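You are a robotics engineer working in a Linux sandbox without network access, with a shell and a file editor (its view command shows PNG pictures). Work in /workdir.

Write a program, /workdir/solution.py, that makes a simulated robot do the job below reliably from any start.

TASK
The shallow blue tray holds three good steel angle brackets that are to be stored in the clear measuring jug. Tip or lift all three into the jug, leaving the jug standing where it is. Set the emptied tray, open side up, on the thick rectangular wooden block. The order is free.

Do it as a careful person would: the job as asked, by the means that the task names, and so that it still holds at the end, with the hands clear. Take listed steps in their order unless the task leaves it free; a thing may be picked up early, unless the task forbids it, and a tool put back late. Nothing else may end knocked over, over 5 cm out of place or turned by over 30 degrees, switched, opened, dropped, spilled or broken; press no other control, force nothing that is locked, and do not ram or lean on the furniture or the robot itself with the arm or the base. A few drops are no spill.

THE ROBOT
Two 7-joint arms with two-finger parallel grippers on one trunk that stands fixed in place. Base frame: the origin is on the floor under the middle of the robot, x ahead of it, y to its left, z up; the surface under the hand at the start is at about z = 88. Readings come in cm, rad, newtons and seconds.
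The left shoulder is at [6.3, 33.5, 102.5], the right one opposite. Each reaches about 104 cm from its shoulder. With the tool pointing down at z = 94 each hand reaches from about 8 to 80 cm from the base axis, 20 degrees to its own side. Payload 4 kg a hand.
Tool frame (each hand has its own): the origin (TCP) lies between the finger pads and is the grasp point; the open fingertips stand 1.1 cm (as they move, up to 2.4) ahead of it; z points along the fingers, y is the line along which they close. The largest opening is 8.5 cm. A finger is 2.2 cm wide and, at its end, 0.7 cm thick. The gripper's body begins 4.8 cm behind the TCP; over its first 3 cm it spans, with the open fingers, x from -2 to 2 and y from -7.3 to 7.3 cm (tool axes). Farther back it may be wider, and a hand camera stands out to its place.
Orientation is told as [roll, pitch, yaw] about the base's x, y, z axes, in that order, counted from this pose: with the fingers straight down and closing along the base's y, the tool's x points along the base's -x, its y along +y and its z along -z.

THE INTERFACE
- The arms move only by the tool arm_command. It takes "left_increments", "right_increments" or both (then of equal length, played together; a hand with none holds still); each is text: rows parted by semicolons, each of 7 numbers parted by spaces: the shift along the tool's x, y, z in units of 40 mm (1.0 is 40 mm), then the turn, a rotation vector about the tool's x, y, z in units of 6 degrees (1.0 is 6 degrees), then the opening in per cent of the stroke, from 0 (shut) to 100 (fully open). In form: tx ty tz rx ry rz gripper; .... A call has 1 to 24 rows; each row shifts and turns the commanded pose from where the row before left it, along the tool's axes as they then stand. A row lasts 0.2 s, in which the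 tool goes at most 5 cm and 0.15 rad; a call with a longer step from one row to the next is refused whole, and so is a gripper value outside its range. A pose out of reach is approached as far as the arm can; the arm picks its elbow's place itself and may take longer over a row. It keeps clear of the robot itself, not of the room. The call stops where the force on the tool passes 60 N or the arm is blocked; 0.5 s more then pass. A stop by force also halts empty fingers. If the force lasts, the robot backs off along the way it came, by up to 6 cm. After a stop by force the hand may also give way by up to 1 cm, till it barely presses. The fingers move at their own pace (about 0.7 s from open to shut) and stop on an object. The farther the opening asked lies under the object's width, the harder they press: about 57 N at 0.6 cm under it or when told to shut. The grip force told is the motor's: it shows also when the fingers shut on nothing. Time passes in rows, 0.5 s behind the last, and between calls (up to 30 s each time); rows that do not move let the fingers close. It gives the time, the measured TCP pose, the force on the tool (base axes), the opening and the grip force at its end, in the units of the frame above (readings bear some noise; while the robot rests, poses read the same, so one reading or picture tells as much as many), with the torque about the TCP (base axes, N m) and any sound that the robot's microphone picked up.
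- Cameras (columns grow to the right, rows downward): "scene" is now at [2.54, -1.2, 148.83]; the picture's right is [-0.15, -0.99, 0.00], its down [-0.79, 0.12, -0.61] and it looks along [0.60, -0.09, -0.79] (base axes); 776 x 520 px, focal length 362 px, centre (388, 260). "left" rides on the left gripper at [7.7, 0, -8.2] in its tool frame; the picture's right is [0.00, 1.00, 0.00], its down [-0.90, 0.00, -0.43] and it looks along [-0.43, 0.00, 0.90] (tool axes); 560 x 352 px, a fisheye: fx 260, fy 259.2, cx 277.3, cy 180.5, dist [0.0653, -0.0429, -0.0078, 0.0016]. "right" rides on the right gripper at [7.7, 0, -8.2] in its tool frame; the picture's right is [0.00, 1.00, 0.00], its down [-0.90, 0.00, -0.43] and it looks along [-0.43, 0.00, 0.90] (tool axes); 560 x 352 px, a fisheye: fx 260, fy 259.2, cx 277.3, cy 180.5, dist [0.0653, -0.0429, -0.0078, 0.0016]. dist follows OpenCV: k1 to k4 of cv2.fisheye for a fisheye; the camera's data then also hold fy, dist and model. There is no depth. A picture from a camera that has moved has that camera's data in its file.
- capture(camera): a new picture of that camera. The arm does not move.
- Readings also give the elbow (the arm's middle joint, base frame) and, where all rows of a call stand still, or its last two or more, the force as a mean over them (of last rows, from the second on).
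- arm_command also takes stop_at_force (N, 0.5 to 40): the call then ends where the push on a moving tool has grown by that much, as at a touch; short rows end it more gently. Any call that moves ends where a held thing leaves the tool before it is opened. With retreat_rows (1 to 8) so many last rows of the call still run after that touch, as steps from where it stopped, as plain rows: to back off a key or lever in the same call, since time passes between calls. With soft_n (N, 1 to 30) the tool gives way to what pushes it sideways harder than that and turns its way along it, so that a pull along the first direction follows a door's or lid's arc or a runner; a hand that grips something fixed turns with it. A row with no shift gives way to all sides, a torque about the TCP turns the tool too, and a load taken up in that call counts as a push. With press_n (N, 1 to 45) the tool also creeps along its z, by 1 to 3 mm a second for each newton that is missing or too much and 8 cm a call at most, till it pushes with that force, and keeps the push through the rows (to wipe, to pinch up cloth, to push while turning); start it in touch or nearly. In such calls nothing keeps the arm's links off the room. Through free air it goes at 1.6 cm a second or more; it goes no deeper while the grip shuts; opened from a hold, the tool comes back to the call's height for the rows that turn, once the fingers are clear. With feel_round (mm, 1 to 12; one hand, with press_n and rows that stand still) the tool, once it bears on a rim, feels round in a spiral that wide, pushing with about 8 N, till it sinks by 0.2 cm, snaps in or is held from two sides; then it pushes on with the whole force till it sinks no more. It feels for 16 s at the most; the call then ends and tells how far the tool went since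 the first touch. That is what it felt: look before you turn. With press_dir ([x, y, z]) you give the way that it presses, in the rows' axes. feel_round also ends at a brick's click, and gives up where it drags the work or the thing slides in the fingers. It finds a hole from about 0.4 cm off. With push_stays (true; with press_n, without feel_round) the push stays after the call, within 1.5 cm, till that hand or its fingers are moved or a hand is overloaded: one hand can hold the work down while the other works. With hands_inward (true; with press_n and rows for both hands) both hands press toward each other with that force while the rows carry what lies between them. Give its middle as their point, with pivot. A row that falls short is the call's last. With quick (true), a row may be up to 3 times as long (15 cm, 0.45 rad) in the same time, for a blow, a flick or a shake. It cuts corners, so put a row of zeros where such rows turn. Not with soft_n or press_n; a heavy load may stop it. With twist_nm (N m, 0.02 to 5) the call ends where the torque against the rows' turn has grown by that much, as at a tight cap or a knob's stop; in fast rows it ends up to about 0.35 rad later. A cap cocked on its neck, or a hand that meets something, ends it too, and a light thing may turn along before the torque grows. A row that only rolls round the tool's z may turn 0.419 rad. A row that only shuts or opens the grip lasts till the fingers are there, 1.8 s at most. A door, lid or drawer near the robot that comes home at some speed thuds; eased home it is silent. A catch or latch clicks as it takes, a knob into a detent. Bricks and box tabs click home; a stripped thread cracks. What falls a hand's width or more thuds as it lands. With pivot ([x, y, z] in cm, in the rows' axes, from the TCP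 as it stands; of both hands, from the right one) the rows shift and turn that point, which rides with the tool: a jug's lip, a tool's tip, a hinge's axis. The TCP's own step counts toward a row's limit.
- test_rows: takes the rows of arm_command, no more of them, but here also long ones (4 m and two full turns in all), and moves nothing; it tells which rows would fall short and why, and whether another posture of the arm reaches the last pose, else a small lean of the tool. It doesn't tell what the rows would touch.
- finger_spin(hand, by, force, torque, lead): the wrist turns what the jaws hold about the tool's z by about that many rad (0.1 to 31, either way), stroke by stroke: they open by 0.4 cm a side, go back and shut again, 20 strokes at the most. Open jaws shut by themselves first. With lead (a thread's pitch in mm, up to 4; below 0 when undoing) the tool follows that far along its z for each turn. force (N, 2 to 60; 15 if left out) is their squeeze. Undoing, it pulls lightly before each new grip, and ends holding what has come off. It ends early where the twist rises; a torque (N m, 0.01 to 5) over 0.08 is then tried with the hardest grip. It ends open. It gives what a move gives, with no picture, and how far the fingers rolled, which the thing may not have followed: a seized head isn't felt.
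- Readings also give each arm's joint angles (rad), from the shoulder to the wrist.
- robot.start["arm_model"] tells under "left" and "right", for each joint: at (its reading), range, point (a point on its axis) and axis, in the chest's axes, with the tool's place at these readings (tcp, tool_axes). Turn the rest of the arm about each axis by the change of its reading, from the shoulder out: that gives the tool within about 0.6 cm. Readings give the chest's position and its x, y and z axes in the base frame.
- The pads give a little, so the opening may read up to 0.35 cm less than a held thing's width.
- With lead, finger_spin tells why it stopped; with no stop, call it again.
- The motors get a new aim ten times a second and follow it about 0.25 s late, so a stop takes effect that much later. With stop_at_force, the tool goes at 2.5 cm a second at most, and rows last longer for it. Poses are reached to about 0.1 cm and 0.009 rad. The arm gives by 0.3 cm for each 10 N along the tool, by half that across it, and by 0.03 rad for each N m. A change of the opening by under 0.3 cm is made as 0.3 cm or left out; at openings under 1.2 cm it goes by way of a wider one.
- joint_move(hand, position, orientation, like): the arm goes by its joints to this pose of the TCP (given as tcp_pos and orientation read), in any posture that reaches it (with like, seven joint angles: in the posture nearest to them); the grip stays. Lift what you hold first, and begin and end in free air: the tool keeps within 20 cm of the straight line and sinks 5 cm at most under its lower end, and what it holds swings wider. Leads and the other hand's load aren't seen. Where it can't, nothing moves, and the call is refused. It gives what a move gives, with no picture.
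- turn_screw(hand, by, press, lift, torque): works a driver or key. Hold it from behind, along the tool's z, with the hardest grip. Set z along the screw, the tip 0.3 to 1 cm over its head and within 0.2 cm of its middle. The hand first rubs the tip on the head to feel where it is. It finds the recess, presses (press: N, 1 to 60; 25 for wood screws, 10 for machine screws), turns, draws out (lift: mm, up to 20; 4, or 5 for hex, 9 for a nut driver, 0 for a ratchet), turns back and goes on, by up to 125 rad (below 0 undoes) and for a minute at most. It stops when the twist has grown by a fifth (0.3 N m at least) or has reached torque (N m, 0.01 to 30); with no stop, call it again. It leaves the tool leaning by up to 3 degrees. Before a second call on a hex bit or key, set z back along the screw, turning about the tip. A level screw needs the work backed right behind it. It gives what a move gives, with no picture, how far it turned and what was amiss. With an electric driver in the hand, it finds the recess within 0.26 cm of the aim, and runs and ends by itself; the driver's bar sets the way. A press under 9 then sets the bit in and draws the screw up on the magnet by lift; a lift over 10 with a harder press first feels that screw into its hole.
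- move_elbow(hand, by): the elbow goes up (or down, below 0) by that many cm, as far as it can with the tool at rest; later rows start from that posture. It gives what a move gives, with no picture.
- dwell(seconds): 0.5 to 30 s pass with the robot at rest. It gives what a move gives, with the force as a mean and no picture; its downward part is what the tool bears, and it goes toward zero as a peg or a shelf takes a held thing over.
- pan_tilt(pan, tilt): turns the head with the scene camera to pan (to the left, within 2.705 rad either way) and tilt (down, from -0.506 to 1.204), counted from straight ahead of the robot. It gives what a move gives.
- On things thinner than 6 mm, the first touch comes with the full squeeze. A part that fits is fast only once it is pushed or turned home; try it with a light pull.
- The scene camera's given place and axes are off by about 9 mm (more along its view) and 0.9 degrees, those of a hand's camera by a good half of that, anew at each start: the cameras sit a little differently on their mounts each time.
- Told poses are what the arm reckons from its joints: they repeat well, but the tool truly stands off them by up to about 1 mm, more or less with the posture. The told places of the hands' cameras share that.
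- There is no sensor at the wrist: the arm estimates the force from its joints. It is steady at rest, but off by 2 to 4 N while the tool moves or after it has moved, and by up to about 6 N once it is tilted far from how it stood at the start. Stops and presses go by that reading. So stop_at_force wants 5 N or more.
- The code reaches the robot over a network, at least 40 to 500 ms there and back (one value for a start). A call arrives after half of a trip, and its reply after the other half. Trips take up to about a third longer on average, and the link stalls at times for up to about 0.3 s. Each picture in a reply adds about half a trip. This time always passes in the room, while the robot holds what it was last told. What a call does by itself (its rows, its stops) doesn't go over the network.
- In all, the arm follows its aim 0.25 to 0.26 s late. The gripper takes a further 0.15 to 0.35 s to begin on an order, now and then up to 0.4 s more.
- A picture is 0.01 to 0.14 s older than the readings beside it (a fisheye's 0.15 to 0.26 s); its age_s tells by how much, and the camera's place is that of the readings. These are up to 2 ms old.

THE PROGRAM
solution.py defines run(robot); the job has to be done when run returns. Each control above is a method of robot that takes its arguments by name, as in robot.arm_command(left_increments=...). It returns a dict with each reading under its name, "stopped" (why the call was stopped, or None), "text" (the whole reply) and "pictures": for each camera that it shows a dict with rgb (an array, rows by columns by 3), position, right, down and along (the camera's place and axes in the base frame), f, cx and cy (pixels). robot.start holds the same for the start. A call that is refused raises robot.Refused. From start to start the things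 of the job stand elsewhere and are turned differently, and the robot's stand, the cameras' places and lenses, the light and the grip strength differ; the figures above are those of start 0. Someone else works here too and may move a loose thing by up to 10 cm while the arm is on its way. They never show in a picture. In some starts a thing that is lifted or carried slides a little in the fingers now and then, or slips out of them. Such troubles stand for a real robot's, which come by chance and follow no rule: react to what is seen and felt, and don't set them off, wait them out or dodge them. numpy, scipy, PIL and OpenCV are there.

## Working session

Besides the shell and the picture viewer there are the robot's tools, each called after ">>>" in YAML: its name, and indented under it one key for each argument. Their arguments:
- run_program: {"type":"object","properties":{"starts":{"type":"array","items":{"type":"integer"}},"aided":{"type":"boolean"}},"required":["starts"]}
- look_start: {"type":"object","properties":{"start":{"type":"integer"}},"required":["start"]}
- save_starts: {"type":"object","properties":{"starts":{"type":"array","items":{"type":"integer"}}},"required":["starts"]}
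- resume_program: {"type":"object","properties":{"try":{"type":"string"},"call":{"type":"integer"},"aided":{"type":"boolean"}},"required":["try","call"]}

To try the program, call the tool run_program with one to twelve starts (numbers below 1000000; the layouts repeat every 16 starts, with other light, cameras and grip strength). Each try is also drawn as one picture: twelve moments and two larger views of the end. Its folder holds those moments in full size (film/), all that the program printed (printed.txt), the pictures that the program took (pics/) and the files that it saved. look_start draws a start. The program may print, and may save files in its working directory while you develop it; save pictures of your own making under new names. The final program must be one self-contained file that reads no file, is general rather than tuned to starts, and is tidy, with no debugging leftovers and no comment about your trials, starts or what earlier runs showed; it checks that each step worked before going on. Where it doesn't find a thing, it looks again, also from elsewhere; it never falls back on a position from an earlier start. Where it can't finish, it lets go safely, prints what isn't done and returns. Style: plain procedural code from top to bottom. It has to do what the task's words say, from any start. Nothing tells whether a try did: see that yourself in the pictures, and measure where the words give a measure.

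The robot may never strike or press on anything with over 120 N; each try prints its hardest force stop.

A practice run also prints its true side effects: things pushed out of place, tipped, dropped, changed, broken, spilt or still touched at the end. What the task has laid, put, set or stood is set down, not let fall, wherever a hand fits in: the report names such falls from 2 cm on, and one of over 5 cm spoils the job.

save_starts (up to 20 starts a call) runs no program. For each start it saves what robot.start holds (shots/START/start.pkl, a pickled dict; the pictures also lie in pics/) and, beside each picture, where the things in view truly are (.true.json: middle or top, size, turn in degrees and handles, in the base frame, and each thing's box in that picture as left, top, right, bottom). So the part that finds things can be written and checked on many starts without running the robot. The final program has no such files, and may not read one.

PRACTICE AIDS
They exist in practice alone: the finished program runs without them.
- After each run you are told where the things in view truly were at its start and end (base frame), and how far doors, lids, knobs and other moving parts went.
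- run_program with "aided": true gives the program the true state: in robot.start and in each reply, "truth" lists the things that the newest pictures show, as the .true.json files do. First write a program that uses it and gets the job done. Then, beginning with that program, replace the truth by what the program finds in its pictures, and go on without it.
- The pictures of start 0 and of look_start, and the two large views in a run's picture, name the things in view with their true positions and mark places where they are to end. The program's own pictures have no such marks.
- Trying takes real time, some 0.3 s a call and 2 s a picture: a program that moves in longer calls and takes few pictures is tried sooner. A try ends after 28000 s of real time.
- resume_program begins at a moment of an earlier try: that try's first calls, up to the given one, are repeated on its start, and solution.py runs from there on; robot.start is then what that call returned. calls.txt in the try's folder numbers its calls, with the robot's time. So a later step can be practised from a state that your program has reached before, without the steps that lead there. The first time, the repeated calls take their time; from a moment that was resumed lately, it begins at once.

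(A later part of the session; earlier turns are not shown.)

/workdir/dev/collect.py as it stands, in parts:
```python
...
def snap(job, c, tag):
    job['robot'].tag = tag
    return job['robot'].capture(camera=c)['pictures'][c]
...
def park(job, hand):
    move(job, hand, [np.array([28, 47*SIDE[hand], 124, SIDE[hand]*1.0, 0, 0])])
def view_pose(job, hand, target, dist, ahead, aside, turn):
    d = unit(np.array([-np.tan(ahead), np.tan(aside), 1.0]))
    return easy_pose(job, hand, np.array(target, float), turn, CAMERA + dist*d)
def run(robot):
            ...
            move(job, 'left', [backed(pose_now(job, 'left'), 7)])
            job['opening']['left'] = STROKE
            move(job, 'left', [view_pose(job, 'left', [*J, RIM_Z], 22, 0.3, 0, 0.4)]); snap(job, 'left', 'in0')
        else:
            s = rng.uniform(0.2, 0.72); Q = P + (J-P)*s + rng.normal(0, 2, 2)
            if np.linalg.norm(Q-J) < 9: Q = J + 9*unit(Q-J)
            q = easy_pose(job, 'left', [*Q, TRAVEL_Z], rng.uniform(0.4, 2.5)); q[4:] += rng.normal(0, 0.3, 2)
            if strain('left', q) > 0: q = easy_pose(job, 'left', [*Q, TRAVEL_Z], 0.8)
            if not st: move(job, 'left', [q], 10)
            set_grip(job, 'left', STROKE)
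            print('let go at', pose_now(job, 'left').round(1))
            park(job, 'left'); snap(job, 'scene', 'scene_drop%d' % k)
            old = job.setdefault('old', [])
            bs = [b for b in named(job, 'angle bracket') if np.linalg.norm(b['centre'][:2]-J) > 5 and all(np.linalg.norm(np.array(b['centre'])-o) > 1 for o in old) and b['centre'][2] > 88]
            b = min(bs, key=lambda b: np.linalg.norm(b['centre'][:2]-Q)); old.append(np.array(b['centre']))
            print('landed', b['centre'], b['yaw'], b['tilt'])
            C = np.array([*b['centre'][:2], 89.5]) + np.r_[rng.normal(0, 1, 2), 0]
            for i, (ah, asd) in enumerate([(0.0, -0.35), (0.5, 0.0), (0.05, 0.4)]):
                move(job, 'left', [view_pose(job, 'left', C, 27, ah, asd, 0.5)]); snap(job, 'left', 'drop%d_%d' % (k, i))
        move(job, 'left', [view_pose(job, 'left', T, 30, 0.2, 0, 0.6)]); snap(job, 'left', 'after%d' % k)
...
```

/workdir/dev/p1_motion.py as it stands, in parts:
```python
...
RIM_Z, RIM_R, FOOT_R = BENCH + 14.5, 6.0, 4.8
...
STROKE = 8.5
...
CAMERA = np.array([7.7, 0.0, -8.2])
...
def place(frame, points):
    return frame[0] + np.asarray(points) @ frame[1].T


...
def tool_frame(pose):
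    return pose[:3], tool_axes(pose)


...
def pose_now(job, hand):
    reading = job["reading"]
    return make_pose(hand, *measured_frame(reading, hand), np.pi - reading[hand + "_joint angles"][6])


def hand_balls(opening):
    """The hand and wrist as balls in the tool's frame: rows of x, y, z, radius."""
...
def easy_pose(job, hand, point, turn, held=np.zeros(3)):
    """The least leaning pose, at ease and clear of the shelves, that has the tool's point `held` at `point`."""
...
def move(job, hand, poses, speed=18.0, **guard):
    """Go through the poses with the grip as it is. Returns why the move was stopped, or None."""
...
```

View /workdir/view/z.png

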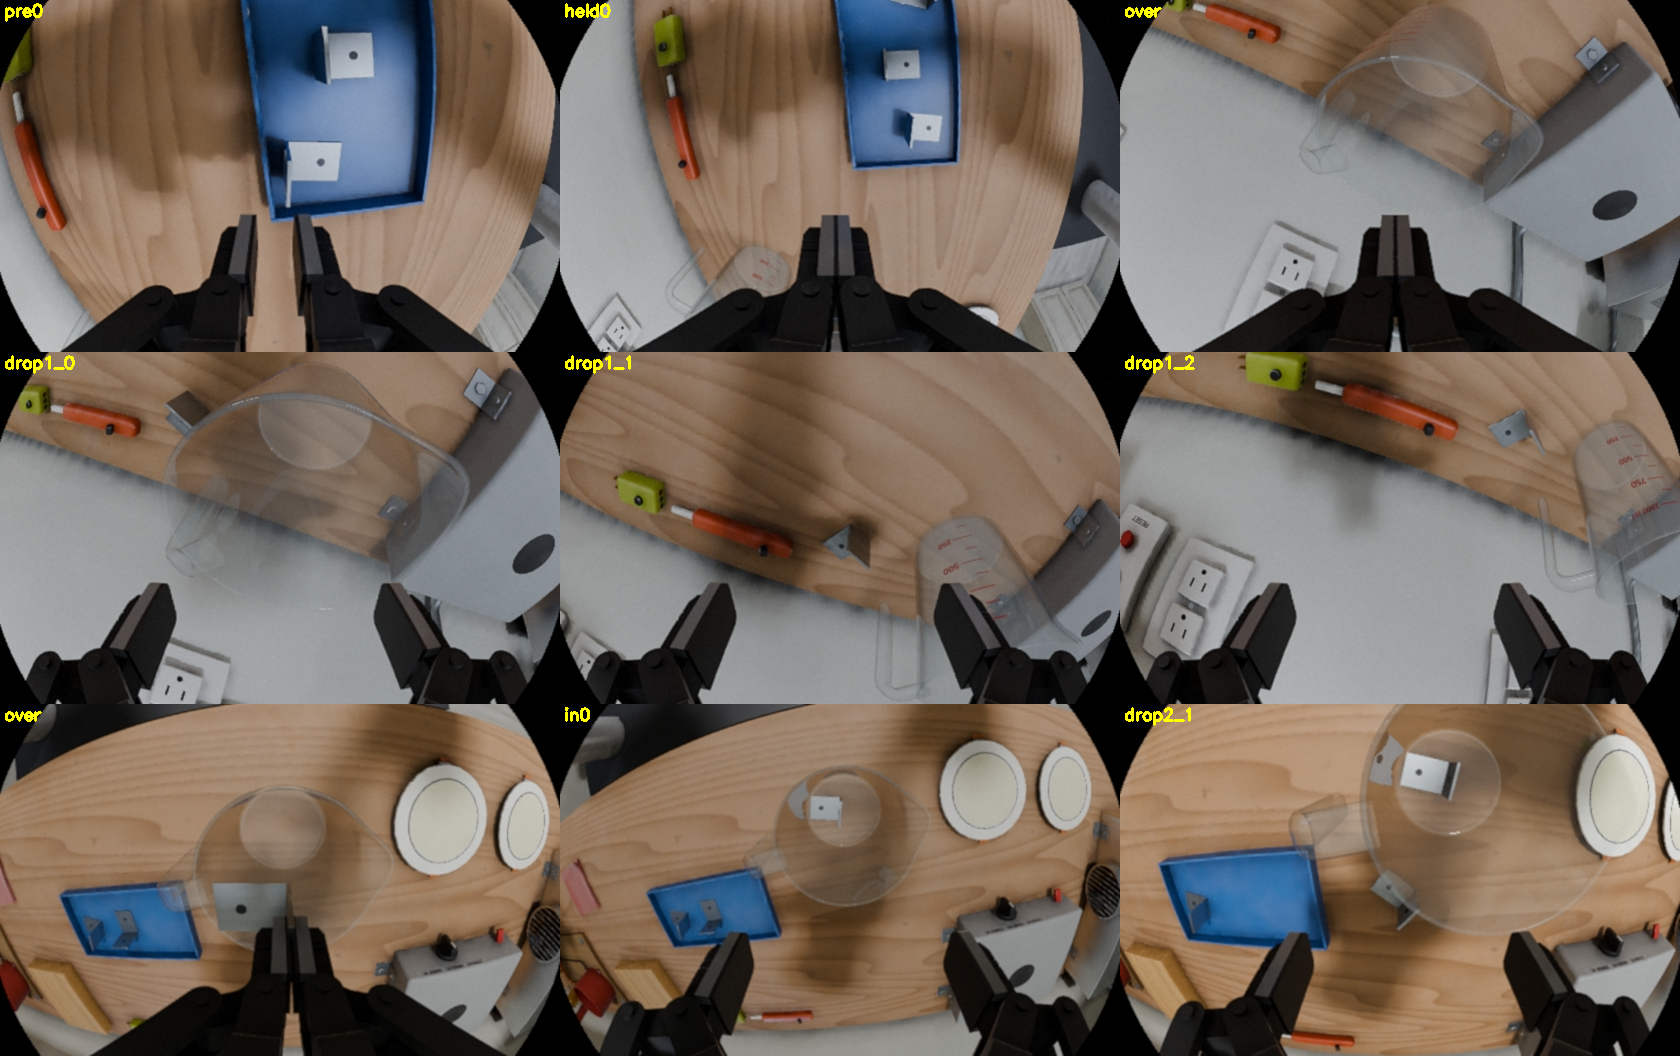

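```bash
cd /workdir/dev; python3 - <<'EOF'
s=open('collect.py').read()
s=s.replace("""    return easy_pose(job, hand, np.array(target, float), turn, CAMERA + dist*d)""","""    for k in np.arange(dist, 50, 1.5):
        p = easy_pose(job, hand, np.array(target, float), turn, CAMERA + k*d)
        b = hand_balls(STROKE)
        if (place(tool_frame(p), b[:, :3])[:, 2]-b[:, 3]).min() > RIM_Z + (3 if hand == 'left' else 0): break
    return p""")
s=s.replace("print('let go at', pose_now(job, 'left').round(1))","print('let go at', pose_now(job, 'left')[:3].round(1).tolist())")
s=s.replace("""            if not st: move(job, 'left', [q], 10)
""","""            if not st: move(job, 'left', [q], 10)
            if not st and np.linalg.norm(Q-J) > 19 and k == 1: move(job, 'left', [q-[0, 0, 9, 0, 0, 0]], 10)
""").replace("""            park(job, 'left'); snap(job, 'scene', 'scene_drop""","""            move(job, 'left', [q]); park(job, 'left'); snap(job, 'scene', 'scene_drop""")
open('collect.py','w').write(s)
EOF
cat p1_motion.py collect.py dbg.py > ../solution.py
```

```text
(no output)
```

>>> run_program:
  starts: [1,3,4,5,6,7,10,11,12,13,14,15]
  aided: true

```text
start 1: the program ran to its end; ended at 143 s after 77 calls; force stops 0; side effects: none; picture: runs/006_start1/film.png
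truly, at the start (base frame, cm): angle bracket middle [55.9, -11.6, 90.3], turned 144.0 degrees; measuring jug middle [75.4, 18.3, 95.2], turned -167.0 degrees; angle bracket middle [56.0, -4.0, 90.3], turned 180.0 degrees; angle bracket middle [57.3, 1.1, 90.3], turned 76.0 degrees; hinge tray middle [56.0, -4.0, 89.0], turned -90.0 degrees; butcher block sample middle [53.3, -29.6, 90.1], turned -31.0 degrees; drain pipe coupling middle [72.3, -13.9, 147.5], turned -112.0 degrees; drain pipe coupling middle [72.3, -20.6, 147.5], turned -103.0 degrees; drain pipe coupling middle [72.2, -6.9, 147.5], turned -102.0 degrees
truly, at the end (base frame, cm): angle bracket middle [79.3, -7.3, 90.0], turned 96.0 degrees; measuring jug middle [75.4, 18.3, 95.2], turned -167.0 degrees; angle bracket middle [66.4, 0.7, 89.5], turned 155.0 degrees; angle bracket middle [78.3, 19.7, 90.4], turned -162.0 degrees; hinge tray middle [56.0, -4.0, 89.0], turned -90.0 degrees; butcher block sample middle [53.3, -29.6, 90.1], turned -31.0 degrees; spare wafer downlight middle [44.0, 40.0, 88.8], turned 180.0 degrees; test pump lever middle [60.4, -67.0, 111.3], turned to -0.0 degrees (shut 0.0, open 32.0); spare wafer downlight middle [44.0, 57.0, 88.8], turned 180.0 degrees; red shop rag middle [46.0, -40.3, 88.3], its own corners [[51.4, -33.8, 88.1], [51.0, -33.8, 88.1], [50.9, -34.1, 88.2], [51.5, -34.4, 88.3]], 26% lying open
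truly, parts that move: test pump lever turns from 0 (shut) to 32 (open) degrees: -0 at the start, -0 to -0 on the way, -0 at the end; light colour dial turns from 0 (shut) to 120 (open) degrees: 0 at the start, 0 to 0 on the way, 0 at the end; ground fault test button slides from 0 (shut) to 4 (open) mm: -0 at the start, -0 to -0 on the way, -0 at the end; ground fault reset button slides from 0 (shut) to 4 (open) mm: -0 at the start, -0 to -0 on the way, -0 at the end; downlight test switch turns from 0 (shut) to 48 (open) degrees: -0 at the start, -0 to -0 on the way, -0 at the end; voltage pen switch turns from 0 (shut) to 48 (open) degrees: -0 at the start, -0 to -0 on the way, -0 at the end; outlet tester trip button slides from 0 (shut) to 4 (open) mm: -0 at the start, -0 to -0 on the way, -0 at the end; red ball valve lever turns from 90 (shut) to 0 (open) degrees: 0 at the start, 0 to 0 on the way, 0 at the end
width 0.24
width 0.24
let go at [66.5, 2.5, 101.0]
landed [66.4, 0.7, 89.5] 155.0 90
  #call 48 90.2 ['left hand out of reach, approached as far as the arm can: row 15 (row 15: joint 4 at its end (1 is at the shoulder); short by 0.6 cm and 0.017 rad)'] [57.36, -12.63, 99.31] [28.04, -47.02, 123.96]
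width 0.24
  #call 55 104.2 ['heard: thud'] [67.83, 5.01, 110.02] [28.05, -47.02, 123.96]
let go at [67.8, 5.0, 110.0]
landed [79.3, -7.3, 90.0] 96.0 90
  #moved voltage pen [84.0, -0.3, 88.9] -90.0 -> [85.4, -0.3, 88.9] -78.0 0 at 115.0 drop2_0
#end 143.3 77 calls

start 3: the program ran to its end; ended at 117 s after 76 calls; force stops 0; side effects: none; picture: runs/006_start3/film.png
truly, at the start (base frame, cm): angle bracket middle [52.0, -16.2, 90.3], turned 65.0 degrees; measuring jug middle [60.0, 15.4, 95.2], turned 175.0 degrees; angle bracket middle [51.0, -9.0, 90.3], turned 180.0 degrees; angle bracket middle [47.6, -2.4, 90.3], turned -60.0 degrees; hinge tray middle [51.0, -9.0, 89.0], turned -90.0 degrees; butcher block sample middle [69.8, -42.0, 89.9], turned 3.0 degrees; red shop rag middle [41.0, -45.0, 88.3], its own corners [[46.5, -38.4, 88.1], [45.9, -38.3, 88.3], [45.9, -38.7, 88.4], [46.4, -39.0, 88.6]], 27% lying open; drain pipe coupling middle [67.3, -25.6, 147.5], turned -103.0 degrees; drain pipe coupling middle [67.3, -18.9, 147.5], turned -112.0 degrees; drain pipe elbow middle [69.2, -35.9, 147.4], turned -89.0 degrees; drain pipe coupling middle [67.2, -11.9, 147.5], turned -102.0 degrees; spare wafer downlight middle [39.0, 35.0, 88.8], turned -180.0 degrees
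truly, at the end (base frame, cm): angle bracket middle [49.0, -0.5, 88.5], turned -6.0 degrees; measuring jug middle [60.1, 15.5, 95.2], turned 175.0 degrees; angle bracket middle [60.8, -13.7, 89.5], turned -46.0 degrees; angle bracket middle [61.6, 16.5, 90.4], turned 173.0 degrees; hinge tray middle [50.8, -9.0, 89.0], turned -89.0 degrees; butcher block sample middle [69.8, -42.0, 89.9], turned 3.0 degrees; spare wafer downlight middle [39.0, 52.0, 88.8], turned -180.0 degrees; red shop rag middle [41.0, -45.0, 88.3], its own corners [[46.5, -38.4, 88.1], [45.9, -38.3, 88.3], [45.9, -38.7, 88.4], [46.4, -39.0, 88.6]], 27% lying open; spare wafer downlight middle [39.0, 35.0, 88.8], turned -180.0 degrees; test pump lever middle [55.5, -72.0, 111.3], turned to -0.0 degrees (shut 0.0, open 32.0); range hood fan rotor middle [57.0, 63.6, 94.5], turned to -0.0 degrees (shut 0.0, open 360.0)
truly, parts that move: test pump lever turns from 0 (shut) to 32 (open) degrees: -0 at the start, -0 to -0 on the way, -0 at the end; range hood fan rotor turns from 0 (shut) to 360 (open) degrees: -0 at the start, -0 to -0 on the way, -0 at the end; downlight test switch turns from 0 (shut) to 48 (open) degrees: -0 at the start, -0 to -0 on the way, -0 at the end; light colour dial turns from 0 (shut) to 120 (open) degrees: 0 at the start, 0 to 0 on the way, 0 at the end; outlet tester trip button slides from 0 (shut) to 4 (open) mm: -0 at the start, -0 to -0 on the way, -0 at the end; ground fault test button slides from 0 (shut) to 4 (open) mm: -0 at the start, -0 to -0 on the way, -0 at the end; ground fault reset button slides from 0 (shut) to 4 (open) mm: -0 at the start, -0 to -0 on the way, -0 at the end; voltage pen switch turns from 0 (shut) to 48 (open) degrees: -0 at the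 start, -0 to -0 on the way, -0 at the end
width 0.24
width 0.24
  #call 35 55.5 ['heard: thud'] [55.61, -2.59, 110.03] [27.97, -47.01, 124.01]
let go at [55.6, -2.6, 110.0]
landed [60.8, -13.7, 89.5] -46.0 90
width 0.24
  #call 54 85.0 ['heard: thud'] [53.31, -6.37, 110.02] [27.97, -47.01, 124.01]
let go at [53.3, -6.4, 110.0]
landed [49.0, -0.5, 88.5] -6.0 135
#end 117.2 76 calls

start 4: the program ran to its end; ended at 154 s after 76 calls; force stops 0; side effects: none; picture: runs/006_start4/film.png
truly, at the start (base frame, cm): angle bracket middle [48.1, -6.5, 90.3], turned 65.0 degrees; measuring jug middle [64.6, 29.9, 95.2], turned 130.0 degrees; angle bracket middle [51.0, 1.0, 90.3], turned 180.0 degrees; angle bracket middle [52.7, 9.3, 90.3], turned -7.0 degrees; hinge tray middle [51.0, 1.0, 89.0], turned -90.0 degrees; butcher block sample middle [63.4, -23.5, 89.9], turned 168.0 degrees; red shop rag middle [41.0, -35.0, 88.3], its own corners [[46.5, -28.4, 88.1], [45.9, -28.3, 88.3], [45.9, -28.7, 88.4], [46.4, -29.0, 88.6]], 27% lying open; drain pipe coupling middle [67.3, -8.9, 147.5], turned -112.0 degrees; drain pipe coupling middle [67.2, -1.9, 147.5], turned -102.0 degrees; spare wafer downlight middle [39.0, 45.0, 88.8], turned 180.0 degrees
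truly, at the end (base frame, cm): angle bracket middle [53.8, -6.3, 90.3], turned 64.0 degrees; measuring jug middle [64.5, 29.9, 95.2], turned 130.0 degrees; angle bracket middle [63.0, 0.2, 90.0], turned 14.0 degrees; angle bracket middle [65.7, 29.9, 90.4], turned 117.0 degrees; hinge tray middle [51.0, 1.0, 89.0], turned -90.0 degrees; butcher block sample middle [63.4, -23.5, 89.9], turned 168.0 degrees; test pump lever middle [55.4, -62.0, 111.3], turned to -0.0 degrees (shut 0.0, open 32.0); spare wafer downlight middle [39.0, 45.0, 88.8], turned 180.0 degrees; spare wafer downlight middle [39.0, 62.0, 88.8], turned 180.0 degrees; red shop rag middle [41.0, -35.0, 88.3], its own corners [[46.5, -28.4, 88.1], [45.9, -28.3, 88.3], [45.9, -28.7, 88.4], [46.4, -29.0, 88.6]], 27% lying open; light colour dial middle [57.9, 49.0, 91.0], turned to 0.0 degrees (shut 0.0, open 120.0)
truly, parts that move: test pump lever turns from 0 (shut) to 32 (open) degrees: -0 at the start, -0 to -0 on the way, -0 at the end; light colour dial turns from 0 (shut) to 120 (open) degrees: 0 at the start, 0 to 0 on the way, 0 at the end; downlight test switch turns from 0 (shut) to 48 (open) degrees: -0 at the start, -0 to -0 on the way, -0 at the end; voltage pen switch turns from 0 (shut) to 48 (open) degrees: -0 at the start, -0 to -0 on the way, -0 at the end; outlet tester trip button slides from 0 (shut) to 4 (open) mm: -0 at the start, -0 to -0 on the way, -0 at the end; ground fault test button slides from 0 (shut) to 4 (open) mm: -0 at the start, -0 to -0 on the way, -0 at the end; ground fault reset button slides from 0 (shut) to 4 (open) mm: -0 at the start, -0 to -0 on the way, -0 at the end; red ball valve lever turns from 90 (shut) to 0 (open) degrees: 0 at the start, 0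 to 0 on the way, 0 at the end
width 0.23
width 0.23
  #call 35 73.7 ['heard: thud'] [58.08, 11.93, 110.01] [27.99, -46.98, 124.02]
let go at [58.1, 11.9, 110.0]
landed [63.0, 0.2, 90.0] 14.0 0
width 0.0
let go at [52.4, 1.4, 110.0]
landed [53.8, -6.3, 90.3] 64.0 0
#end 153.4 76 calls

start 5: the program ran to its end; ended at 123 s after 77 calls; force stops 0; side effects: none; picture: runs/006_start5/film.png
truly, at the start (base frame, cm): angle bracket middle [59.2, 4.3, 90.3], turned -79.0 degrees; measuring jug middle [46.7, 33.0, 95.2], turned -83.0 degrees; angle bracket middle [56.0, 11.0, 90.3], turned 180.0 degrees; angle bracket middle [55.0, 18.7, 90.3], turned 58.0 degrees; hinge tray middle [56.0, 11.0, 89.0], turned -90.0 degrees; butcher block sample middle [65.8, -21.6, 89.9], turned 26.0 degrees; red shop rag middle [46.0, -25.0, 88.3], its own corners [[51.5, -18.4, 88.1], [50.9, -18.3, 88.3], [50.9, -18.7, 88.4], [51.4, -19.0, 88.6]], 27% lying open
truly, at the end (base frame, cm): angle bracket middle [61.9, 19.6, 88.3], turned -170.0 degrees; measuring jug middle [46.7, 33.0, 95.2], turned -83.0 degrees; angle bracket middle [58.2, 12.0, 89.8], turned 42.0 degrees; angle bracket middle [46.2, 36.5, 90.4], turned -63.0 degrees; hinge tray middle [56.0, 10.9, 89.0], turned -90.0 degrees; butcher block sample middle [65.8, -21.6, 89.9], turned 26.0 degrees; test pump lever middle [60.5, -52.0, 111.3], turned to -0.0 degrees (shut 0.0, open 32.0); spare wafer downlight middle [44.0, 55.0, 88.8], turned 180.0 degrees; push-fit test cap middle [42.0, -69.0, 89.4], turned 180.0 degrees
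truly, parts that move: test pump lever turns from 0 (shut) to 32 (open) degrees: -0 at the start, -0 to -0 on the way, -0 at the end; test cap release tab turns from 0 (shut) to 14 (open) degrees: -0 at the start, -0 to -0 on the way, -0 at the end; light colour dial turns from 0 (shut) to 120 (open) degrees: 0 at the start, 0 to 0 on the way, 0 at the end; outlet tester trip button slides from 0 (shut) to 4 (open) mm: -0 at the start, -0 to -0 on the way, -0 at the end; ground fault reset button slides from 0 (shut) to 4 (open) mm: -0 at the start, -0 to -0 on the way, -0 at the end; ground fault test button slides from 0 (shut) to 4 (open) mm: -0 at the start, -0 to -0 on the way, -0 at the end; voltage pen switch turns from 0 (shut) to 48 (open) degrees: -0 at the start, -0 to -0 on the way, -0 at the end; downlight test switch turns from 0 (shut) to 48 (open) degrees: -0 at the start, -0 to -0 on the way, -0 at the end
width 0.24
width 0.24
  #call 36 60.4 ['heard: thud'] [50.62, 25.13, 109.92] [27.99, -46.97, 124.01]
let go at [50.6, 25.1, 109.9]
landed [58.2, 12.0, 89.8] 42.0 90
width 0.24
  #call 55 89.8 ['heard: thud'] [52.4, 25.17, 109.88] [27.99, -46.97, 124.01]
let go at [52.4, 25.2, 109.9]
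landed [61.9, 19.6, 88.3] -170.0 138
  #call 65 103.4 ['left hand out of reach, approached as far as the arm can: row 1 (row 1: joint 1 at its end (1 is at the shoulder); short by 3.0 cm and 0.087 rad)'] [66.56, 11.12, 107.91] [27.99, -46.97, 124.01]
#end 123.1 77 calls

start 6: the program ran to its end; ended at 114 s after 75 calls; force stops 0; side effects: none; picture: runs/006_start6/film.png
truly, at the start (base frame, cm): angle bracket middle [48.8, 3.2, 90.3], turned 118.0 degrees; measuring jug middle [42.4, 39.4, 95.2], turned -3.0 degrees; angle bracket middle [51.0, 11.0, 90.3], turned 180.0 degrees; angle bracket middle [48.9, 19.1, 90.3], turned -97.0 degrees; hinge tray middle [51.0, 11.0, 89.0], turned -90.0 degrees; butcher block sample middle [58.2, -14.7, 89.9], turned 149.0 degrees; red shop rag middle [41.0, -25.0, 88.3], its own corners [[46.5, -18.4, 88.1], [45.9, -18.3, 88.3], [45.9, -18.7, 88.4], [46.4, -19.0, 88.6]], 27% lying open; drain pipe coupling middle [67.3, -5.6, 147.5], turned -103.0 degrees; drain pipe coupling middle [67.3, 1.1, 147.5], turned -112.0 degrees; drain pipe elbow middle [69.2, -15.9, 147.4], turned -89.0 degrees; drain pipe coupling middle [67.3, 8.1, 147.5], turned -102.0 degrees; red ball valve middle [80.9, -14.0, 123.5], turned -96.0 degrees
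truly, at the end (base frame, cm): angle bracket middle [48.8, 3.2, 90.3], turned 118.0 degrees; measuring jug middle [42.4, 39.4, 95.2], turned -3.0 degrees; angle bracket middle [50.9, 11.0, 90.3], turned -178.0 degrees; angle bracket middle [56.5, 27.6, 90.0], turned -34.0 degrees; hinge tray middle [51.0, 11.0, 89.0], turned -90.0 degrees; butcher block sample middle [58.2, -14.7, 89.9], turned 149.0 degrees; test pump lever middle [55.5, -52.0, 111.3], turned to -0.0 degrees (shut 0.0, open 32.0); spare wafer downlight middle [39.0, 55.0, 88.8], turned 180.0 degrees; test cap release tab middle [35.3, -69.0, 89.4], turned to -0.0 degrees (shut 0.0, open 14.0); push-fit test cap middle [37.0, -69.0, 89.4], turned 180.0 degrees; red shop rag middle [41.0, -25.0, 88.3], its own corners [[46.5, -18.4, 88.1], [45.9, -18.3, 88.3], [45.9, -18.7, 88.4], [46.4, -19.0, 88.6]], 27% lying open; spare wafer downlight middle [39.0, 72.0, 88.8], turned 180.0 degrees
truly, parts that move: test pump lever turns from 0 (shut) to 32 (open) degrees: -0 at the start, -0 to -0 on the way, -0 at the end; test cap release tab turns from 0 (shut) to 14 (open) degrees: -0 at the start, -0 to -0 on the way, -0 at the end; light colour dial turns from 0 (shut) to 120 (open) degrees: 0 at the start, 0 to 0 on the way, 0 at the end; downlight test switch turns from 0 (shut) to 48 (open) degrees: -0 at the start, -0 to -0 on the way, -0 at the end; voltage pen switch turns from 0 (shut) to 48 (open) degrees: -0 at the start, -0 to -0 on the way, -0 at the end; outlet tester trip button slides from 0 (shut) to 4 (open) mm: -0 at the start, -0 to -0 on the way, -0 at the end; ground fault reset button slides from 0 (shut) to 4 (open) mm: -0 at the start, -0 to -0 on the way, -0 at the end; ground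 fault test button slides from 0 (shut) to 4 (open) mm: -0 at the start, -0 to -0 on the way, -0 at the end
width 0.23
  #call 18 27.1 ['stopped in row 5 (left hand): the held thing left the tool; the commanded pose is now the measured one'] [49.11, 20.91, 98.81] [28.02, -46.99, 123.97]
width 0.23
  #call 35 59.8 ['heard: thud'] [45.39, 27.89, 109.96] [28.02, -46.99, 123.97]
let go at [45.4, 27.9, 110.0]
landed [56.5, 27.6, 90.0] -34.0 0
width 0.23
  #call 51 81.5 ['stopped in row 5 (left hand): the held thing left the tool; the commanded pose is now the measured one'] [52.82, 11.01, 99.58] [28.0, -46.99, 123.98]
let go at [52.9, 11.0, 99.6]
landed [50.9, 11.0, 90.3] -178.0 0
#end 113.9 75 calls

start 7: the program ran to its end; ended at 131 s after 76 calls; force stops 0; side effects: none; picture: runs/006_start7/film.png
truly, at the start (base frame, cm): angle bracket middle [58.1, -12.0, 90.3], turned 147.0 degrees; measuring jug middle [78.6, 21.8, 95.2], turned -3.0 degrees; angle bracket middle [56.0, -4.0, 90.3], turned 180.0 degrees; angle bracket middle [57.8, 1.9, 90.3], turned 66.0 degrees; hinge tray middle [56.0, -4.0, 89.0], turned -90.0 degrees; butcher block sample middle [56.0, -33.4, 90.2], turned 156.0 degrees; red shop rag middle [46.1, -40.0, 88.3], its own corners [[51.1, -33.7, 88.1], [50.3, -33.5, 88.2], [50.5, -33.6, 88.2], [51.7, -34.1, 88.2]], 26% lying open; spare wafer downlight middle [44.0, 40.0, 88.8], turned 180.0 degrees
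truly, at the end (base frame, cm): angle bracket middle [58.1, -12.0, 90.3], turned 147.0 degrees; measuring jug middle [78.6, 21.8, 95.2], turned -3.0 degrees; angle bracket middle [53.6, -4.4, 90.3], turned -81.0 degrees; angle bracket middle [68.7, 17.6, 88.2], turned -38.0 degrees; hinge tray middle [55.9, -4.0, 89.0], turned -90.0 degrees; butcher block sample middle [56.0, -33.4, 90.2], turned 156.0 degrees; spare wafer downlight middle [44.0, 40.0, 88.8], turned 180.0 degrees; test pump lever middle [60.4, -67.0, 111.3], turned to -0.0 degrees (shut 0.0, open 32.0); spare wafer downlight middle [44.0, 57.0, 88.8], turned 180.0 degrees; red shop rag middle [46.1, -40.0, 88.3], its own corners [[51.1, -33.7, 88.1], [50.3, -33.5, 88.2], [50.5, -33.6, 88.2], [51.7, -34.1, 88.2]], 26% lying open
truly, parts that move: test pump lever turns from 0 (shut) to 32 (open) degrees: -0 at the start, -0 to -0 on the way, -0 at the end; light colour dial turns from 0 (shut) to 120 (open) degrees: 0 at the start, 0 to 0 on the way, 0 at the end; downlight test switch turns from 0 (shut) to 48 (open) degrees: -0 at the start, -0 to -0 on the way, -0 at the end; voltage pen switch turns from 0 (shut) to 48 (open) degrees: -0 at the start, -0 to -0 on the way, -0 at the end; outlet tester trip button slides from 0 (shut) to 4 (open) mm: -0 at the start, -0 to -0 on the way, -0 at the end; ground fault test button slides from 0 (shut) to 4 (open) mm: -0 at the start, -0 to -0 on the way, -0 at the end; ground fault reset button slides from 0 (shut) to 4 (open) mm: -0 at the start, -0 to -0 on the way, -0 at the end; range hood fan rotor turns from 0 (shut) to 360 (open) degrees: -0 at the start, -0 to -0 on the way, -0 at the end
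width 0.23
  #call 18 32.7 ['stopped in row 5 (left hand): the held thing left the tool; the commanded pose is now the measured one'] [57.0, 0.18, 99.74] [27.96, -47.01, 124.01]
width 0.23
  #call 35 65.3 ['heard: thud'] [70.9, 11.12, 110.07] [27.97, -47.01, 124.0]
let go at [70.9, 11.1, 110.1]
landed [68.7, 17.6, 88.2] -38.0 135
width 0.23
  #call 54 97.9 ['heard: thud'] [60.98, 2.4, 110.0] [27.97, -47.01, 124.0]
let go at [61.0, 2.4, 110.0]
landed [53.6, -4.4, 90.3] -81.0 90
#end 131.4 76 calls

start 10: the program ran to its end; ended at 126 s after 76 calls; force stops 0; side effects: none; picture: runs/006_start10/film.png
truly, at the start (base frame, cm): angle bracket middle [55.3, -14.4, 90.3], turned 92.0 degrees; measuring jug middle [72.7, 20.8, 95.2], turned 144.0 degrees; angle bracket middle [56.0, -9.0, 90.3], turned 180.0 degrees; angle bracket middle [58.7, -1.4, 90.3], turned -86.0 degrees; hinge tray middle [56.0, -9.0, 89.0], turned -90.0 degrees; butcher block sample middle [59.8, -41.1, 90.0], turned -64.0 degrees; spare wafer downlight middle [44.0, 35.0, 88.8], turned 180.0 degrees
truly, at the end (base frame, cm): angle bracket middle [55.3, -14.4, 90.3], turned 92.0 degrees; measuring jug middle [72.8, 21.3, 95.2], turned 148.0 degrees; angle bracket middle [88.5, 14.8, 90.0], turned 124.0 degrees; angle bracket middle [86.3, 5.8, 90.0], turned 71.0 degrees; hinge tray middle [56.0, -9.0, 89.0], turned -90.0 degrees; butcher block sample middle [59.8, -41.1, 90.0], turned -64.0 degrees; spare wafer downlight middle [44.0, 52.0, 88.8], turned 180.0 degrees; red shop rag middle [46.0, -44.9, 88.3], its own corners [[51.4, -38.5, 88.0], [50.9, -38.4, 88.1], [50.9, -38.7, 88.2], [51.2, -39.1, 88.1]], 27% lying open; spare wafer downlight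 middle [44.0, 35.0, 88.8], turned 180.0 degrees; test pump lever middle [60.4, -72.0, 111.3], turned to -0.0 degrees (shut 0.0, open 32.0)
truly, parts that move: test pump lever turns from 0 (shut) to 32 (open) degrees: -0 at the start, -0 to -0 on the way, -0 at the end; light colour dial turns from 0 (shut) to 120 (open) degrees: 0 at the start, 0 to 0 on the way, 0 at the end; downlight test switch turns from 0 (shut) to 48 (open) degrees: -0 at the start, -0 to -0 on the way, -0 at the end; voltage pen switch turns from 0 (shut) to 48 (open) degrees: -0 at the start, -0 to -0 on the way, -0 at the end; outlet tester trip button slides from 0 (shut) to 4 (open) mm: -0 at the start, -0 to -0 on the way, -0 at the end; ground fault test button slides from 0 (shut) to 4 (open) mm: -0 at the start, -0 to -0 on the way, -0 at the end; ground fault reset button slides from 0 (shut) to 4 (open) mm: -0 at the start, -0 to -0 on the way, -0 at the end; red ball valve lever turns from 90 (shut) to 0 (open) degrees: 0 at the start, 0 to 0 on the way, 0 at the end
width 0.0
width 0.24
  #call 35 55.5 ['heard: thud'] [70.36, 11.55, 109.99] [28.0, -46.97, 124.01]
let go at [70.4, 11.6, 110.0]
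landed [86.3, 5.8, 90.0] 71.0 0
width 0.24
  #call 54 88.0 ['heard: thud'] [64.36, 7.26, 109.88] [28.0, -46.97, 124.01]
let go at [64.4, 7.3, 109.9]
landed [55.3, -14.4, 90.3] 92.0 0
#end 126.4 76 calls

start 11: the program ran to its end; ended at 131 s after 76 calls; force stops 0; side effects: none; picture: runs/006_start11/film.png
truly, at the start (base frame, cm): angle bracket middle [43.3, -10.6, 90.3], turned 137.0 degrees; measuring jug middle [50.7, 19.0, 95.2], turned -37.0 degrees; angle bracket middle [41.0, -4.0, 90.3], turned 180.0 degrees; angle bracket middle [40.5, 3.8, 90.3], turned -75.0 degrees; hinge tray middle [41.0, -4.0, 89.0], turned -90.0 degrees; butcher block sample middle [63.6, -35.4, 89.9], turned -135.0 degrees; red ball valve middle [70.9, -29.0, 123.5], turned -96.0 degrees; red shop rag middle [31.0, -40.0, 88.3], its own corners [[36.5, -33.4, 88.1], [35.9, -33.3, 88.3], [35.9, -33.7, 88.4], [36.4, -34.0, 88.6]], 27% lying open; spare wafer downlight middle [29.0, 40.0, 88.8], turned 180.0 degrees; ground fault test button middle [76.3, -20.0, 112.0], slid to -0.0 (shut 0.0, open 0.4); ground fault reset button middle [76.3, -20.0, 108.0], slid to -0.0 (shut 0.0, open 0.4); blue ball valve middle [70.9, -41.5, 123.5], turned -84.0 degrees
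truly, at the end (base frame, cm): angle bracket middle [43.3, -10.6, 90.3], turned 137.0 degrees; measuring jug middle [50.7, 19.0, 95.2], turned -37.0 degrees; angle bracket middle [44.5, -21.8, 89.5], turned -146.0 degrees; angle bracket middle [34.0, 11.9, 90.0], turned -130.0 degrees; hinge tray middle [41.0, -4.0, 89.0], turned -90.0 degrees; butcher block sample middle [63.6, -35.4, 89.9], turned -135.0 degrees; test pump lever middle [45.4, -67.0, 111.3], turned to -0.0 degrees (shut 0.0, open 32.0); spare wafer downlight middle [29.0, 40.0, 88.8], turned 180.0 degrees; red shop rag middle [31.0, -40.0, 88.3], its own corners [[36.5, -33.4, 88.1], [35.9, -33.3, 88.3], [35.9, -33.7, 88.4], [36.4, -34.0, 88.6]], 27% lying open; spare wafer downlight middle [29.0, 57.0, 88.8], turned 180.0 degrees; light colour dial middle [47.9, 44.0, 91.0], turned to 0.0 degrees (shut 0.0, open 120.0); downlight test switch middle [47.7, 56.0, 90.6], turned to -0.0 degrees (shut 0.0, open 48.0); range hood fan rotor middle [47.0, 68.6, 94.5], turned to -0.0 degrees (shut 0.0, open 360.0); test pump piston middle [59.0, -67.0, 102.5], slid to 0.0 (shut 0.0, open 3.0); blue ball valve middle [70.9, -41.5, 123.5], turned -84.0 degrees; blue ball valve lever middle [71.2, -45.0, 126.2], turned to -0.0 degrees (shut 90.0, open 0.0)
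truly, parts that move: ground fault test button slides from 0 (shut) to 4 (open) mm: -0 at the start, -0 to -0 on the way, -0 at the end; ground fault reset button slides from 0 (shut) to 4 (open) mm: -0 at the start, -0 to -0 on the way, -0 at the end; test pump lever turns from 0 (shut) to 32 (open) degrees: -0 at the start, -0 to -0 on the way, -0 at the end; test pump piston slides from 0 (shut) to 30 (open) mm: 0 at the start, 0 to 0 on the way, 0 at the end; blue ball valve lever turns from 90 (shut) to 0 (open) degrees: -0 at the start, -0 to -0 on the way, -0 at the end; yellow ball valve lever turns from 90 (shut) to 0 (open) degrees: -0 at the start, -0 to -0 on the way, -0 at the end; light colour dial turns from 0 (shut) to 120 (open) degrees: 0 at the start, 0 to 0 on the way, 0 at the end; downlight test switch turns from 0 (shut) to 48 (open) degrees: -0 at the start, -0 to -0 on the way, -0 at the end
width 0.0
width 0.24
  #call 35 60.1 ['heard: thud'] [45.77, 11.59, 109.94] [27.96, -46.99, 123.98]
let go at [45.8, 11.6, 109.9]
landed [34.0, 11.9, 90.0] -130.0 0
width 0.24
  #call 54 93.8 ['heard: thud'] [48.87, 10.93, 110.02] [27.96, -46.99, 123.98]
let go at [48.9, 10.9, 110.0]
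landed [43.3, -10.6, 90.3] 137.0 0
#end 131.0 76 calls

start 12: the program ran to its end; ended at 122 s after 76 calls; force stops 0; side effects: none; picture: runs/006_start12/film.png
truly, at the start (base frame, cm): angle bracket middle [56.7, -1.4, 90.3], turned -143.0 degrees; measuring jug middle [37.8, 24.9, 95.2], turned 155.0 degrees; angle bracket middle [56.0, 6.0, 90.3], turned 180.0 degrees; angle bracket middle [55.4, 14.3, 90.3], turned 142.0 degrees; hinge tray middle [56.0, 6.0, 89.0], turned -90.0 degrees; butcher block sample middle [53.4, -19.3, 90.1], turned -43.0 degrees; red shop rag middle [46.0, -30.0, 88.3], its own corners [[51.3, -23.5, 88.1], [50.9, -23.4, 88.1], [50.8, -23.7, 88.2], [51.4, -24.1, 88.3]], 26% lying open
truly, at the end (base frame, cm): angle bracket middle [56.8, -0.1, 88.5], turned -66.0 degrees; measuring jug middle [37.8, 24.9, 95.2], turned 155.0 degrees; angle bracket middle [58.6, 15.8, 90.5], turned 148.0 degrees; angle bracket middle [38.1, 22.7, 90.4], turned 173.0 degrees; hinge tray middle [56.4, 6.2, 89.0], turned -91.0 degrees; butcher block sample middle [53.4, -19.3, 90.1], turned -43.0 degrees; test pump lever middle [60.4, -57.0, 111.3], turned to -0.0 degrees (shut 0.0, open 32.0); spare wafer downlight middle [44.0, 50.0, 88.8], turned 180.0 degrees; spare wafer downlight middle [44.0, 67.0, 88.8], turned 180.0 degrees; red shop rag middle [46.0, -30.0, 88.3], its own corners [[51.3, -23.5, 88.1], [50.9, -23.4, 88.1], [50.8, -23.7, 88.2], [51.4, -24.1, 88.3]], 26% lying open
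truly, parts that move: test pump lever turns from 0 (shut) to 32 (open) degrees: -0 at the start, -0 to -0 on the way, -0 at the end; light colour dial turns from 0 (shut) to 120 (open) degrees: 0 at the start, 0 to 0 on the way, 0 at the end; ground fault reset button slides from 0 (shut) to 4 (open) mm: -0 at the start, -0 to -0 on the way, -0 at the end; ground fault test button slides from 0 (shut) to 4 (open) mm: -0 at the start, -0 to -0 on the way, -0 at the end; red ball valve lever turns from 90 (shut) to 0 (open) degrees: 0 at the start, 0 to 0 on the way, 0 at the end; outlet tester trip button slides from 0 (shut) to 4 (open) mm: -0 at the start, -0 to -0 on the way, -0 at the end; voltage pen switch turns from 0 (shut) to 48 (open) degrees: -0 at the start, -0 to -0 on the way, -0 at the end; downlight test switch turns from 0 (shut) to 48 (open) degrees: -0 at the start, -0 to -0 on the way, -0 at the end
width 0.24
  #call 22 32.7 ['heard: thud'] [39.14, 24.34, 101.51] [28.02, -46.97, 124.02]
width 0.24
  #call 35 54.5 ['heard: thud'] [51.5, 13.44, 109.87] [28.01, -46.97, 124.02]
let go at [51.5, 13.4, 109.9]
landed [58.6, 15.8, 90.5] 148.0 63
width 0.24
  #call 54 87.2 ['heard: thud'] [54.66, 6.25, 110.0] [28.0, -46.97, 124.02]
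let go at [54.7, 6.2, 110.0]
landed [56.8, -0.1, 88.5] -66.0 135
#end 121.7 76 calls

start 13: the program ran to its end; ended at 112 s after 76 calls; force stops 0; side effects: none; picture: runs/006_start13/film.png
truly, at the start (base frame, cm): angle bracket middle [41.9, 8.3, 90.3], turned 90.0 degrees; measuring jug middle [52.7, 21.4, 95.2], turned -169.0 degrees; angle bracket middle [46.0, 1.0, 90.3], turned 180.0 degrees; angle bracket middle [48.5, 7.5, 90.3], turned 97.0 degrees; hinge tray middle [46.0, 1.0, 89.0], turned -90.0 degrees; butcher block sample middle [50.4, -28.3, 90.1], turned -108.0 degrees; red shop rag middle [36.0, -35.0, 88.3], its own corners [[41.4, -28.6, 88.1], [40.9, -28.5, 88.3], [40.9, -28.9, 88.5], [41.4, -29.5, 88.7]], 27% lying open; spare wafer downlight middle [34.0, 45.0, 88.8], turned 180.0 degrees; red ball valve middle [75.9, -24.0, 123.5], turned -96.0 degrees
truly, at the end (base frame, cm): angle bracket middle [53.5, 23.3, 90.4], turned 91.0 degrees; measuring jug middle [52.7, 21.5, 95.2], turned -169.0 degrees; angle bracket middle [66.4, 11.4, 90.0], turned -161.0 degrees; angle bracket middle [49.4, 11.4, 88.3], turned -93.0 degrees; hinge tray middle [45.8, 0.8, 89.0], turned -89.0 degrees; butcher block sample middle [50.4, -28.3, 90.1], turned -108.0 degrees; test pump lever middle [50.4, -62.0, 111.3], turned to -0.0 degrees (shut 0.0, open 32.0); spare wafer downlight middle [34.0, 45.0, 88.8], turned 180.0 degrees; red shop rag middle [36.0, -35.0, 88.3], its own corners [[41.4, -28.6, 88.1], [40.9, -28.5, 88.3], [40.9, -28.9, 88.5], [41.4, -29.5, 88.7]], 27% lying open; spare wafer downlight middle [34.0, 62.0, 88.8], turned 180.0 degrees; light colour dial middle [52.9, 49.0, 91.0], turned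 to 0.0 degrees (shut 0.0, open 120.0); downlight test switch middle [52.7, 61.0, 90.6], turned to -0.0 degrees (shut 0.0, open 48.0); test pump piston middle [64.0, -62.0, 102.5], slid to 0.0 (shut 0.0, open 3.0)
truly, parts that move: test pump lever turns from 0 (shut) to 32 (open) degrees: -0 at the start, -0 to -0 on the way, -0 at the end; test pump piston slides from 0 (shut) to 30 (open) mm: 0 at the start, 0 to 0 on the way, 0 at the end; light colour dial turns from 0 (shut) to 120 (open) degrees: 0 at the start, 0 to 0 on the way, 0 at the end; downlight test switch turns from 0 (shut) to 48 (open) degrees: -0 at the start, -0 to -0 on the way, -0 at the end; outlet tester trip button slides from 0 (shut) to 4 (open) mm: -0 at the start, -0 to -0 on the way, -0 at the end; ground fault test button slides from 0 (shut) to 4 (open) mm: -0 at the start, -0 to -0 on the way, -0 at the end; ground fault reset button slides from 0 (shut) to 4 (open) mm: -0 at the start, -0 to -0 on the way, -0 at the end; voltage pen switch turns from 0 (shut) to 48 (open) degrees: -0 at the start, -0 to -0 on the way, -0 at the end
width 0.24
width 0.24
  #call 35 50.5 ['heard: thud'] [50.87, 13.34, 110.01] [27.94, -46.93, 123.99]
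let go at [50.9, 13.3, 110.0]
landed [49.6, 11.5, 88.3] -92.0 138
width 0.24
  #call 54 79.6 ['heard: thud'] [50.31, 11.93, 109.88] [27.94, -46.93, 123.99]
let go at [50.3, 11.9, 109.9]
landed [66.4, 11.4, 90.0] -161.0 90
#end 112.1 76 calls

start 14: the program ran to its end; ended at 123 s after 77 calls; force stops 0; side effects: none; picture: runs/006_start14/film.png
truly, at the start (base frame, cm): angle bracket middle [58.8, -0.3, 90.3], turned -47.0 degrees; measuring jug middle [70.9, 36.8, 95.2], turned 125.0 degrees; angle bracket middle [56.0, 6.0, 90.3], turned 180.0 degrees; angle bracket middle [55.0, 10.7, 90.3], turned -13.0 degrees; hinge tray middle [56.0, 6.0, 89.0], turned -90.0 degrees; butcher block sample middle [65.6, -19.2, 89.9], turned -60.0 degrees; red shop rag middle [46.0, -30.0, 88.3], its own corners [[51.5, -23.4, 88.1], [50.9, -23.3, 88.3], [50.9, -23.7, 88.4], [51.4, -24.0, 88.6]], 27% lying open
truly, at the end (base frame, cm): angle bracket middle [58.8, -0.3, 90.3], turned -47.0 degrees; measuring jug middle [70.9, 36.8, 95.2], turned 125.0 degrees; angle bracket middle [56.0, 6.0, 90.3], turned 180.0 degrees; angle bracket middle [69.5, 34.7, 89.9], turned 163.0 degrees; hinge tray middle [56.0, 6.0, 89.0], turned -90.0 degrees; butcher block sample middle [65.6, -19.2, 89.9], turned -60.0 degrees; test pump lever middle [60.4, -57.0, 111.3], turned to -0.0 degrees (shut 0.0, open 32.0); spare wafer downlight middle [44.0, 50.0, 88.8], turned 180.0 degrees; red shop rag middle [46.0, -30.0, 88.3], its own corners [[51.5, -23.4, 88.1], [50.9, -23.3, 88.3], [50.9, -23.7, 88.4], [51.4, -24.0, 88.6]], 27% lying open; spare wafer downlight middle [44.0, 67.0, 88.8], turned 180.0 degrees
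truly, parts that move: test pump lever turns from 0 (shut) to 32 (open) degrees: -0 at the start, -0 to -0 on the way, -0 at the end; light colour dial turns from 0 (shut) to 120 (open) degrees: 0 at the start, 0 to 0 on the way, 0 at the end; downlight test switch turns from 0 (shut) to 48 (open) degrees: -0 at the start, -0 to -0 on the way, -0 at the end; voltage pen switch turns from 0 (shut) to 48 (open) degrees: -0 at the start, -0 to -0 on the way, -0 at the end; outlet tester trip button slides from 0 (shut) to 4 (open) mm: -0 at the start, -0 to -0 on the way, -0 at the end; ground fault test button slides from 0 (shut) to 4 (open) mm: -0 at the start, -0 to -0 on the way, -0 at the end; ground fault reset button slides from 0 (shut) to 4 (open) mm: -0 at the start, -0 to -0 on the way, -0 at the end; red ball valve lever turns from 90 (shut) to 0 (open) degrees: 0 at the start, 0 to 0 on the way, 0 at the end
0.017 rad)'] [52.32, 7.16, 107.73] [27.98, -47.03, 124.01]
  #call 46 70.1 ['left hand out of reach, approached as far as the arm can: row 1 (row 1: joint 1 at its end (1 is at the shoulder); short by 2.4 cm and 0.035 rad)'] [52.58, 7.2, 107.88] [27.98, -47.03, 124.01]
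  #call 48 71.8 ['left hand out of reach, approached as far as the arm can: row 2 (row 2: joint 1 at its end (1 is at the shoulder); short by 0.4 cm and 0.122 rad)'] [52.86, 7.21, 108.02] [27.98, -47.02, 124.01]
  #call 50 77.7 ['left hand out of reach, approached as far as the arm can: row 10 (row 10: joint 1 at its end (1 is at the shoulder); short by 1.3 cm and 0.105 rad)'] [56.3, 6.59, 98.17] [27.98, -47.03, 124.01]
width 0.0
  #call 52 79.9 ['left hand out of reach, approached as far as the arm can: row 2 (row 2: joint 1 at its end (1 is at the shoulder); short by 0.4 cm and 0.105 rad)'] [56.41, 6.64, 98.14] [27.98, -47.03, 124.01]
let go at [63.3, 14.0, 110.0]
landed [58.8, -0.3, 90.3] -47.0 0
#end 123.3 77 calls

start 15: the program ran to its end; ended at 123 s after 77 calls; force stops 0; side effects: none; picture: runs/006_start15/film.png
truly, at the start (base frame, cm): angle bracket middle [42.5, -6.2, 90.3], turned 100.0 degrees; measuring jug middle [57.8, 34.2, 95.4], turned 4.0 degrees; angle bracket middle [46.0, 1.0, 90.3], turned 180.0 degrees; angle bracket middle [46.0, 7.5, 90.3], turned 180.0 degrees; hinge tray middle [46.0, 1.0, 89.0], turned -90.0 degrees; butcher block sample middle [62.6, -23.0, 89.9], turned -25.0 degrees; drain pipe coupling middle [62.3, -8.9, 147.5], turned -112.0 degrees; drain pipe coupling middle [62.3, -15.6, 147.5], turned -103.0 degrees; drain pipe coupling middle [62.2, -1.9, 147.5], turned -102.0 degrees; red shop rag middle [36.0, -35.0, 88.3], its own corners [[41.5, -28.4, 88.1], [40.9, -28.3, 88.3], [40.9, -28.7, 88.4], [41.4, -29.0, 88.6]], 27% lying open; drain pipe elbow middle [64.2, -25.9, 147.4], turned -89.0 degrees; drain pipe coupling middle [69.1, -15.7, 147.5], turned -67.0 degrees; drain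 pipe coupling middle [69.3, -8.8, 147.5], turned -109.0 degrees; drain pipe coupling middle [69.3, -2.2, 147.5], turned -78.0 degrees; spare wafer downlight middle [34.0, 45.0, 88.8], turned 180.0 degrees
truly, at the end (base frame, cm): angle bracket middle [65.0, 24.2, 90.0], turned 79.0 degrees; measuring jug middle [57.8, 34.2, 95.4], turned 4.0 degrees; angle bracket middle [54.7, 11.4, 89.5], turned 166.0 degrees; angle bracket middle [55.9, 35.0, 90.6], turned 121.0 degrees; hinge tray middle [46.0, 1.0, 89.0], turned -90.0 degrees; butcher block sample middle [62.6, -23.0, 89.9], turned -25.0 degrees; test pump lever middle [50.4, -62.0, 111.3], turned to -0.0 degrees (shut 0.0, open 32.0); spare wafer downlight middle [34.0, 45.0, 88.8], turned 180.0 degrees; red shop rag middle [36.0, -35.0, 88.3], its own corners [[41.5, -28.4, 88.1], [40.9, -28.3, 88.3], [40.9, -28.7, 88.4], [41.4, -29.0, 88.6]], 27% lying open; spare wafer downlight middle [34.0, 62.0, 88.8], turned 180.0 degrees; light colour dial middle [52.9, 49.0, 91.0], turned to 0.0 degrees (shut 0.0, open 120.0); downlight test switch middle [52.7, 61.0, 90.6], turned to -0.0 degrees (shut 0.0, open 48.0); test pump piston middle [64.0, -62.0, 102.5], slid to 0.0 (shut 0.0, open 3.0)
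truly, parts that move: test pump lever turns from 0 (shut) to 32 (open) degrees: -0 at the start, -0 to -0 on the way, -0 at the end; test pump piston slides from 0 (shut) to 30 (open) mm: 0 at the start, 0 to 0 on the way, 0 at the end; light colour dial turns from 0 (shut) to 120 (open) degrees: 0 at the start, 0 to 0 on the way, 0 at the end; downlight test switch turns from 0 (shut) to 48 (open) degrees: -0 at the start, -0 to -0 on the way, -0 at the end; range hood fan rotor turns from 0 (shut) to 360 (open) degrees: -0 at the start, -0 to -0 on the way, -0 at the end; voltage pen switch turns from 0 (shut) to 48 (open) degrees: -0 at the start, -0 to -0 on the way, -0 at the end; outlet tester trip button slides from 0 (shut) to 4 (open) mm: -0 at the start, -0 to -0 on the way, -0 at the end; ground fault reset button slides from 0 (shut) to 4 (open) mm: -0 at the start, -0 to -0 on the way, -0 at the end
width 0.23
width 0.23
let go at [51.0, 11.3, 101.0]
landed [54.7, 11.4, 89.5] 166.0 90
width 0.23
  #call 55 89.1 ['heard: thud'] [52.81, 15.65, 109.93] [27.94, -46.98, 124.02]
let go at [52.8, 15.6, 109.9]
landed [65.0, 24.2, 90.0] 79.0 0
#end 122.5 77 calls
```

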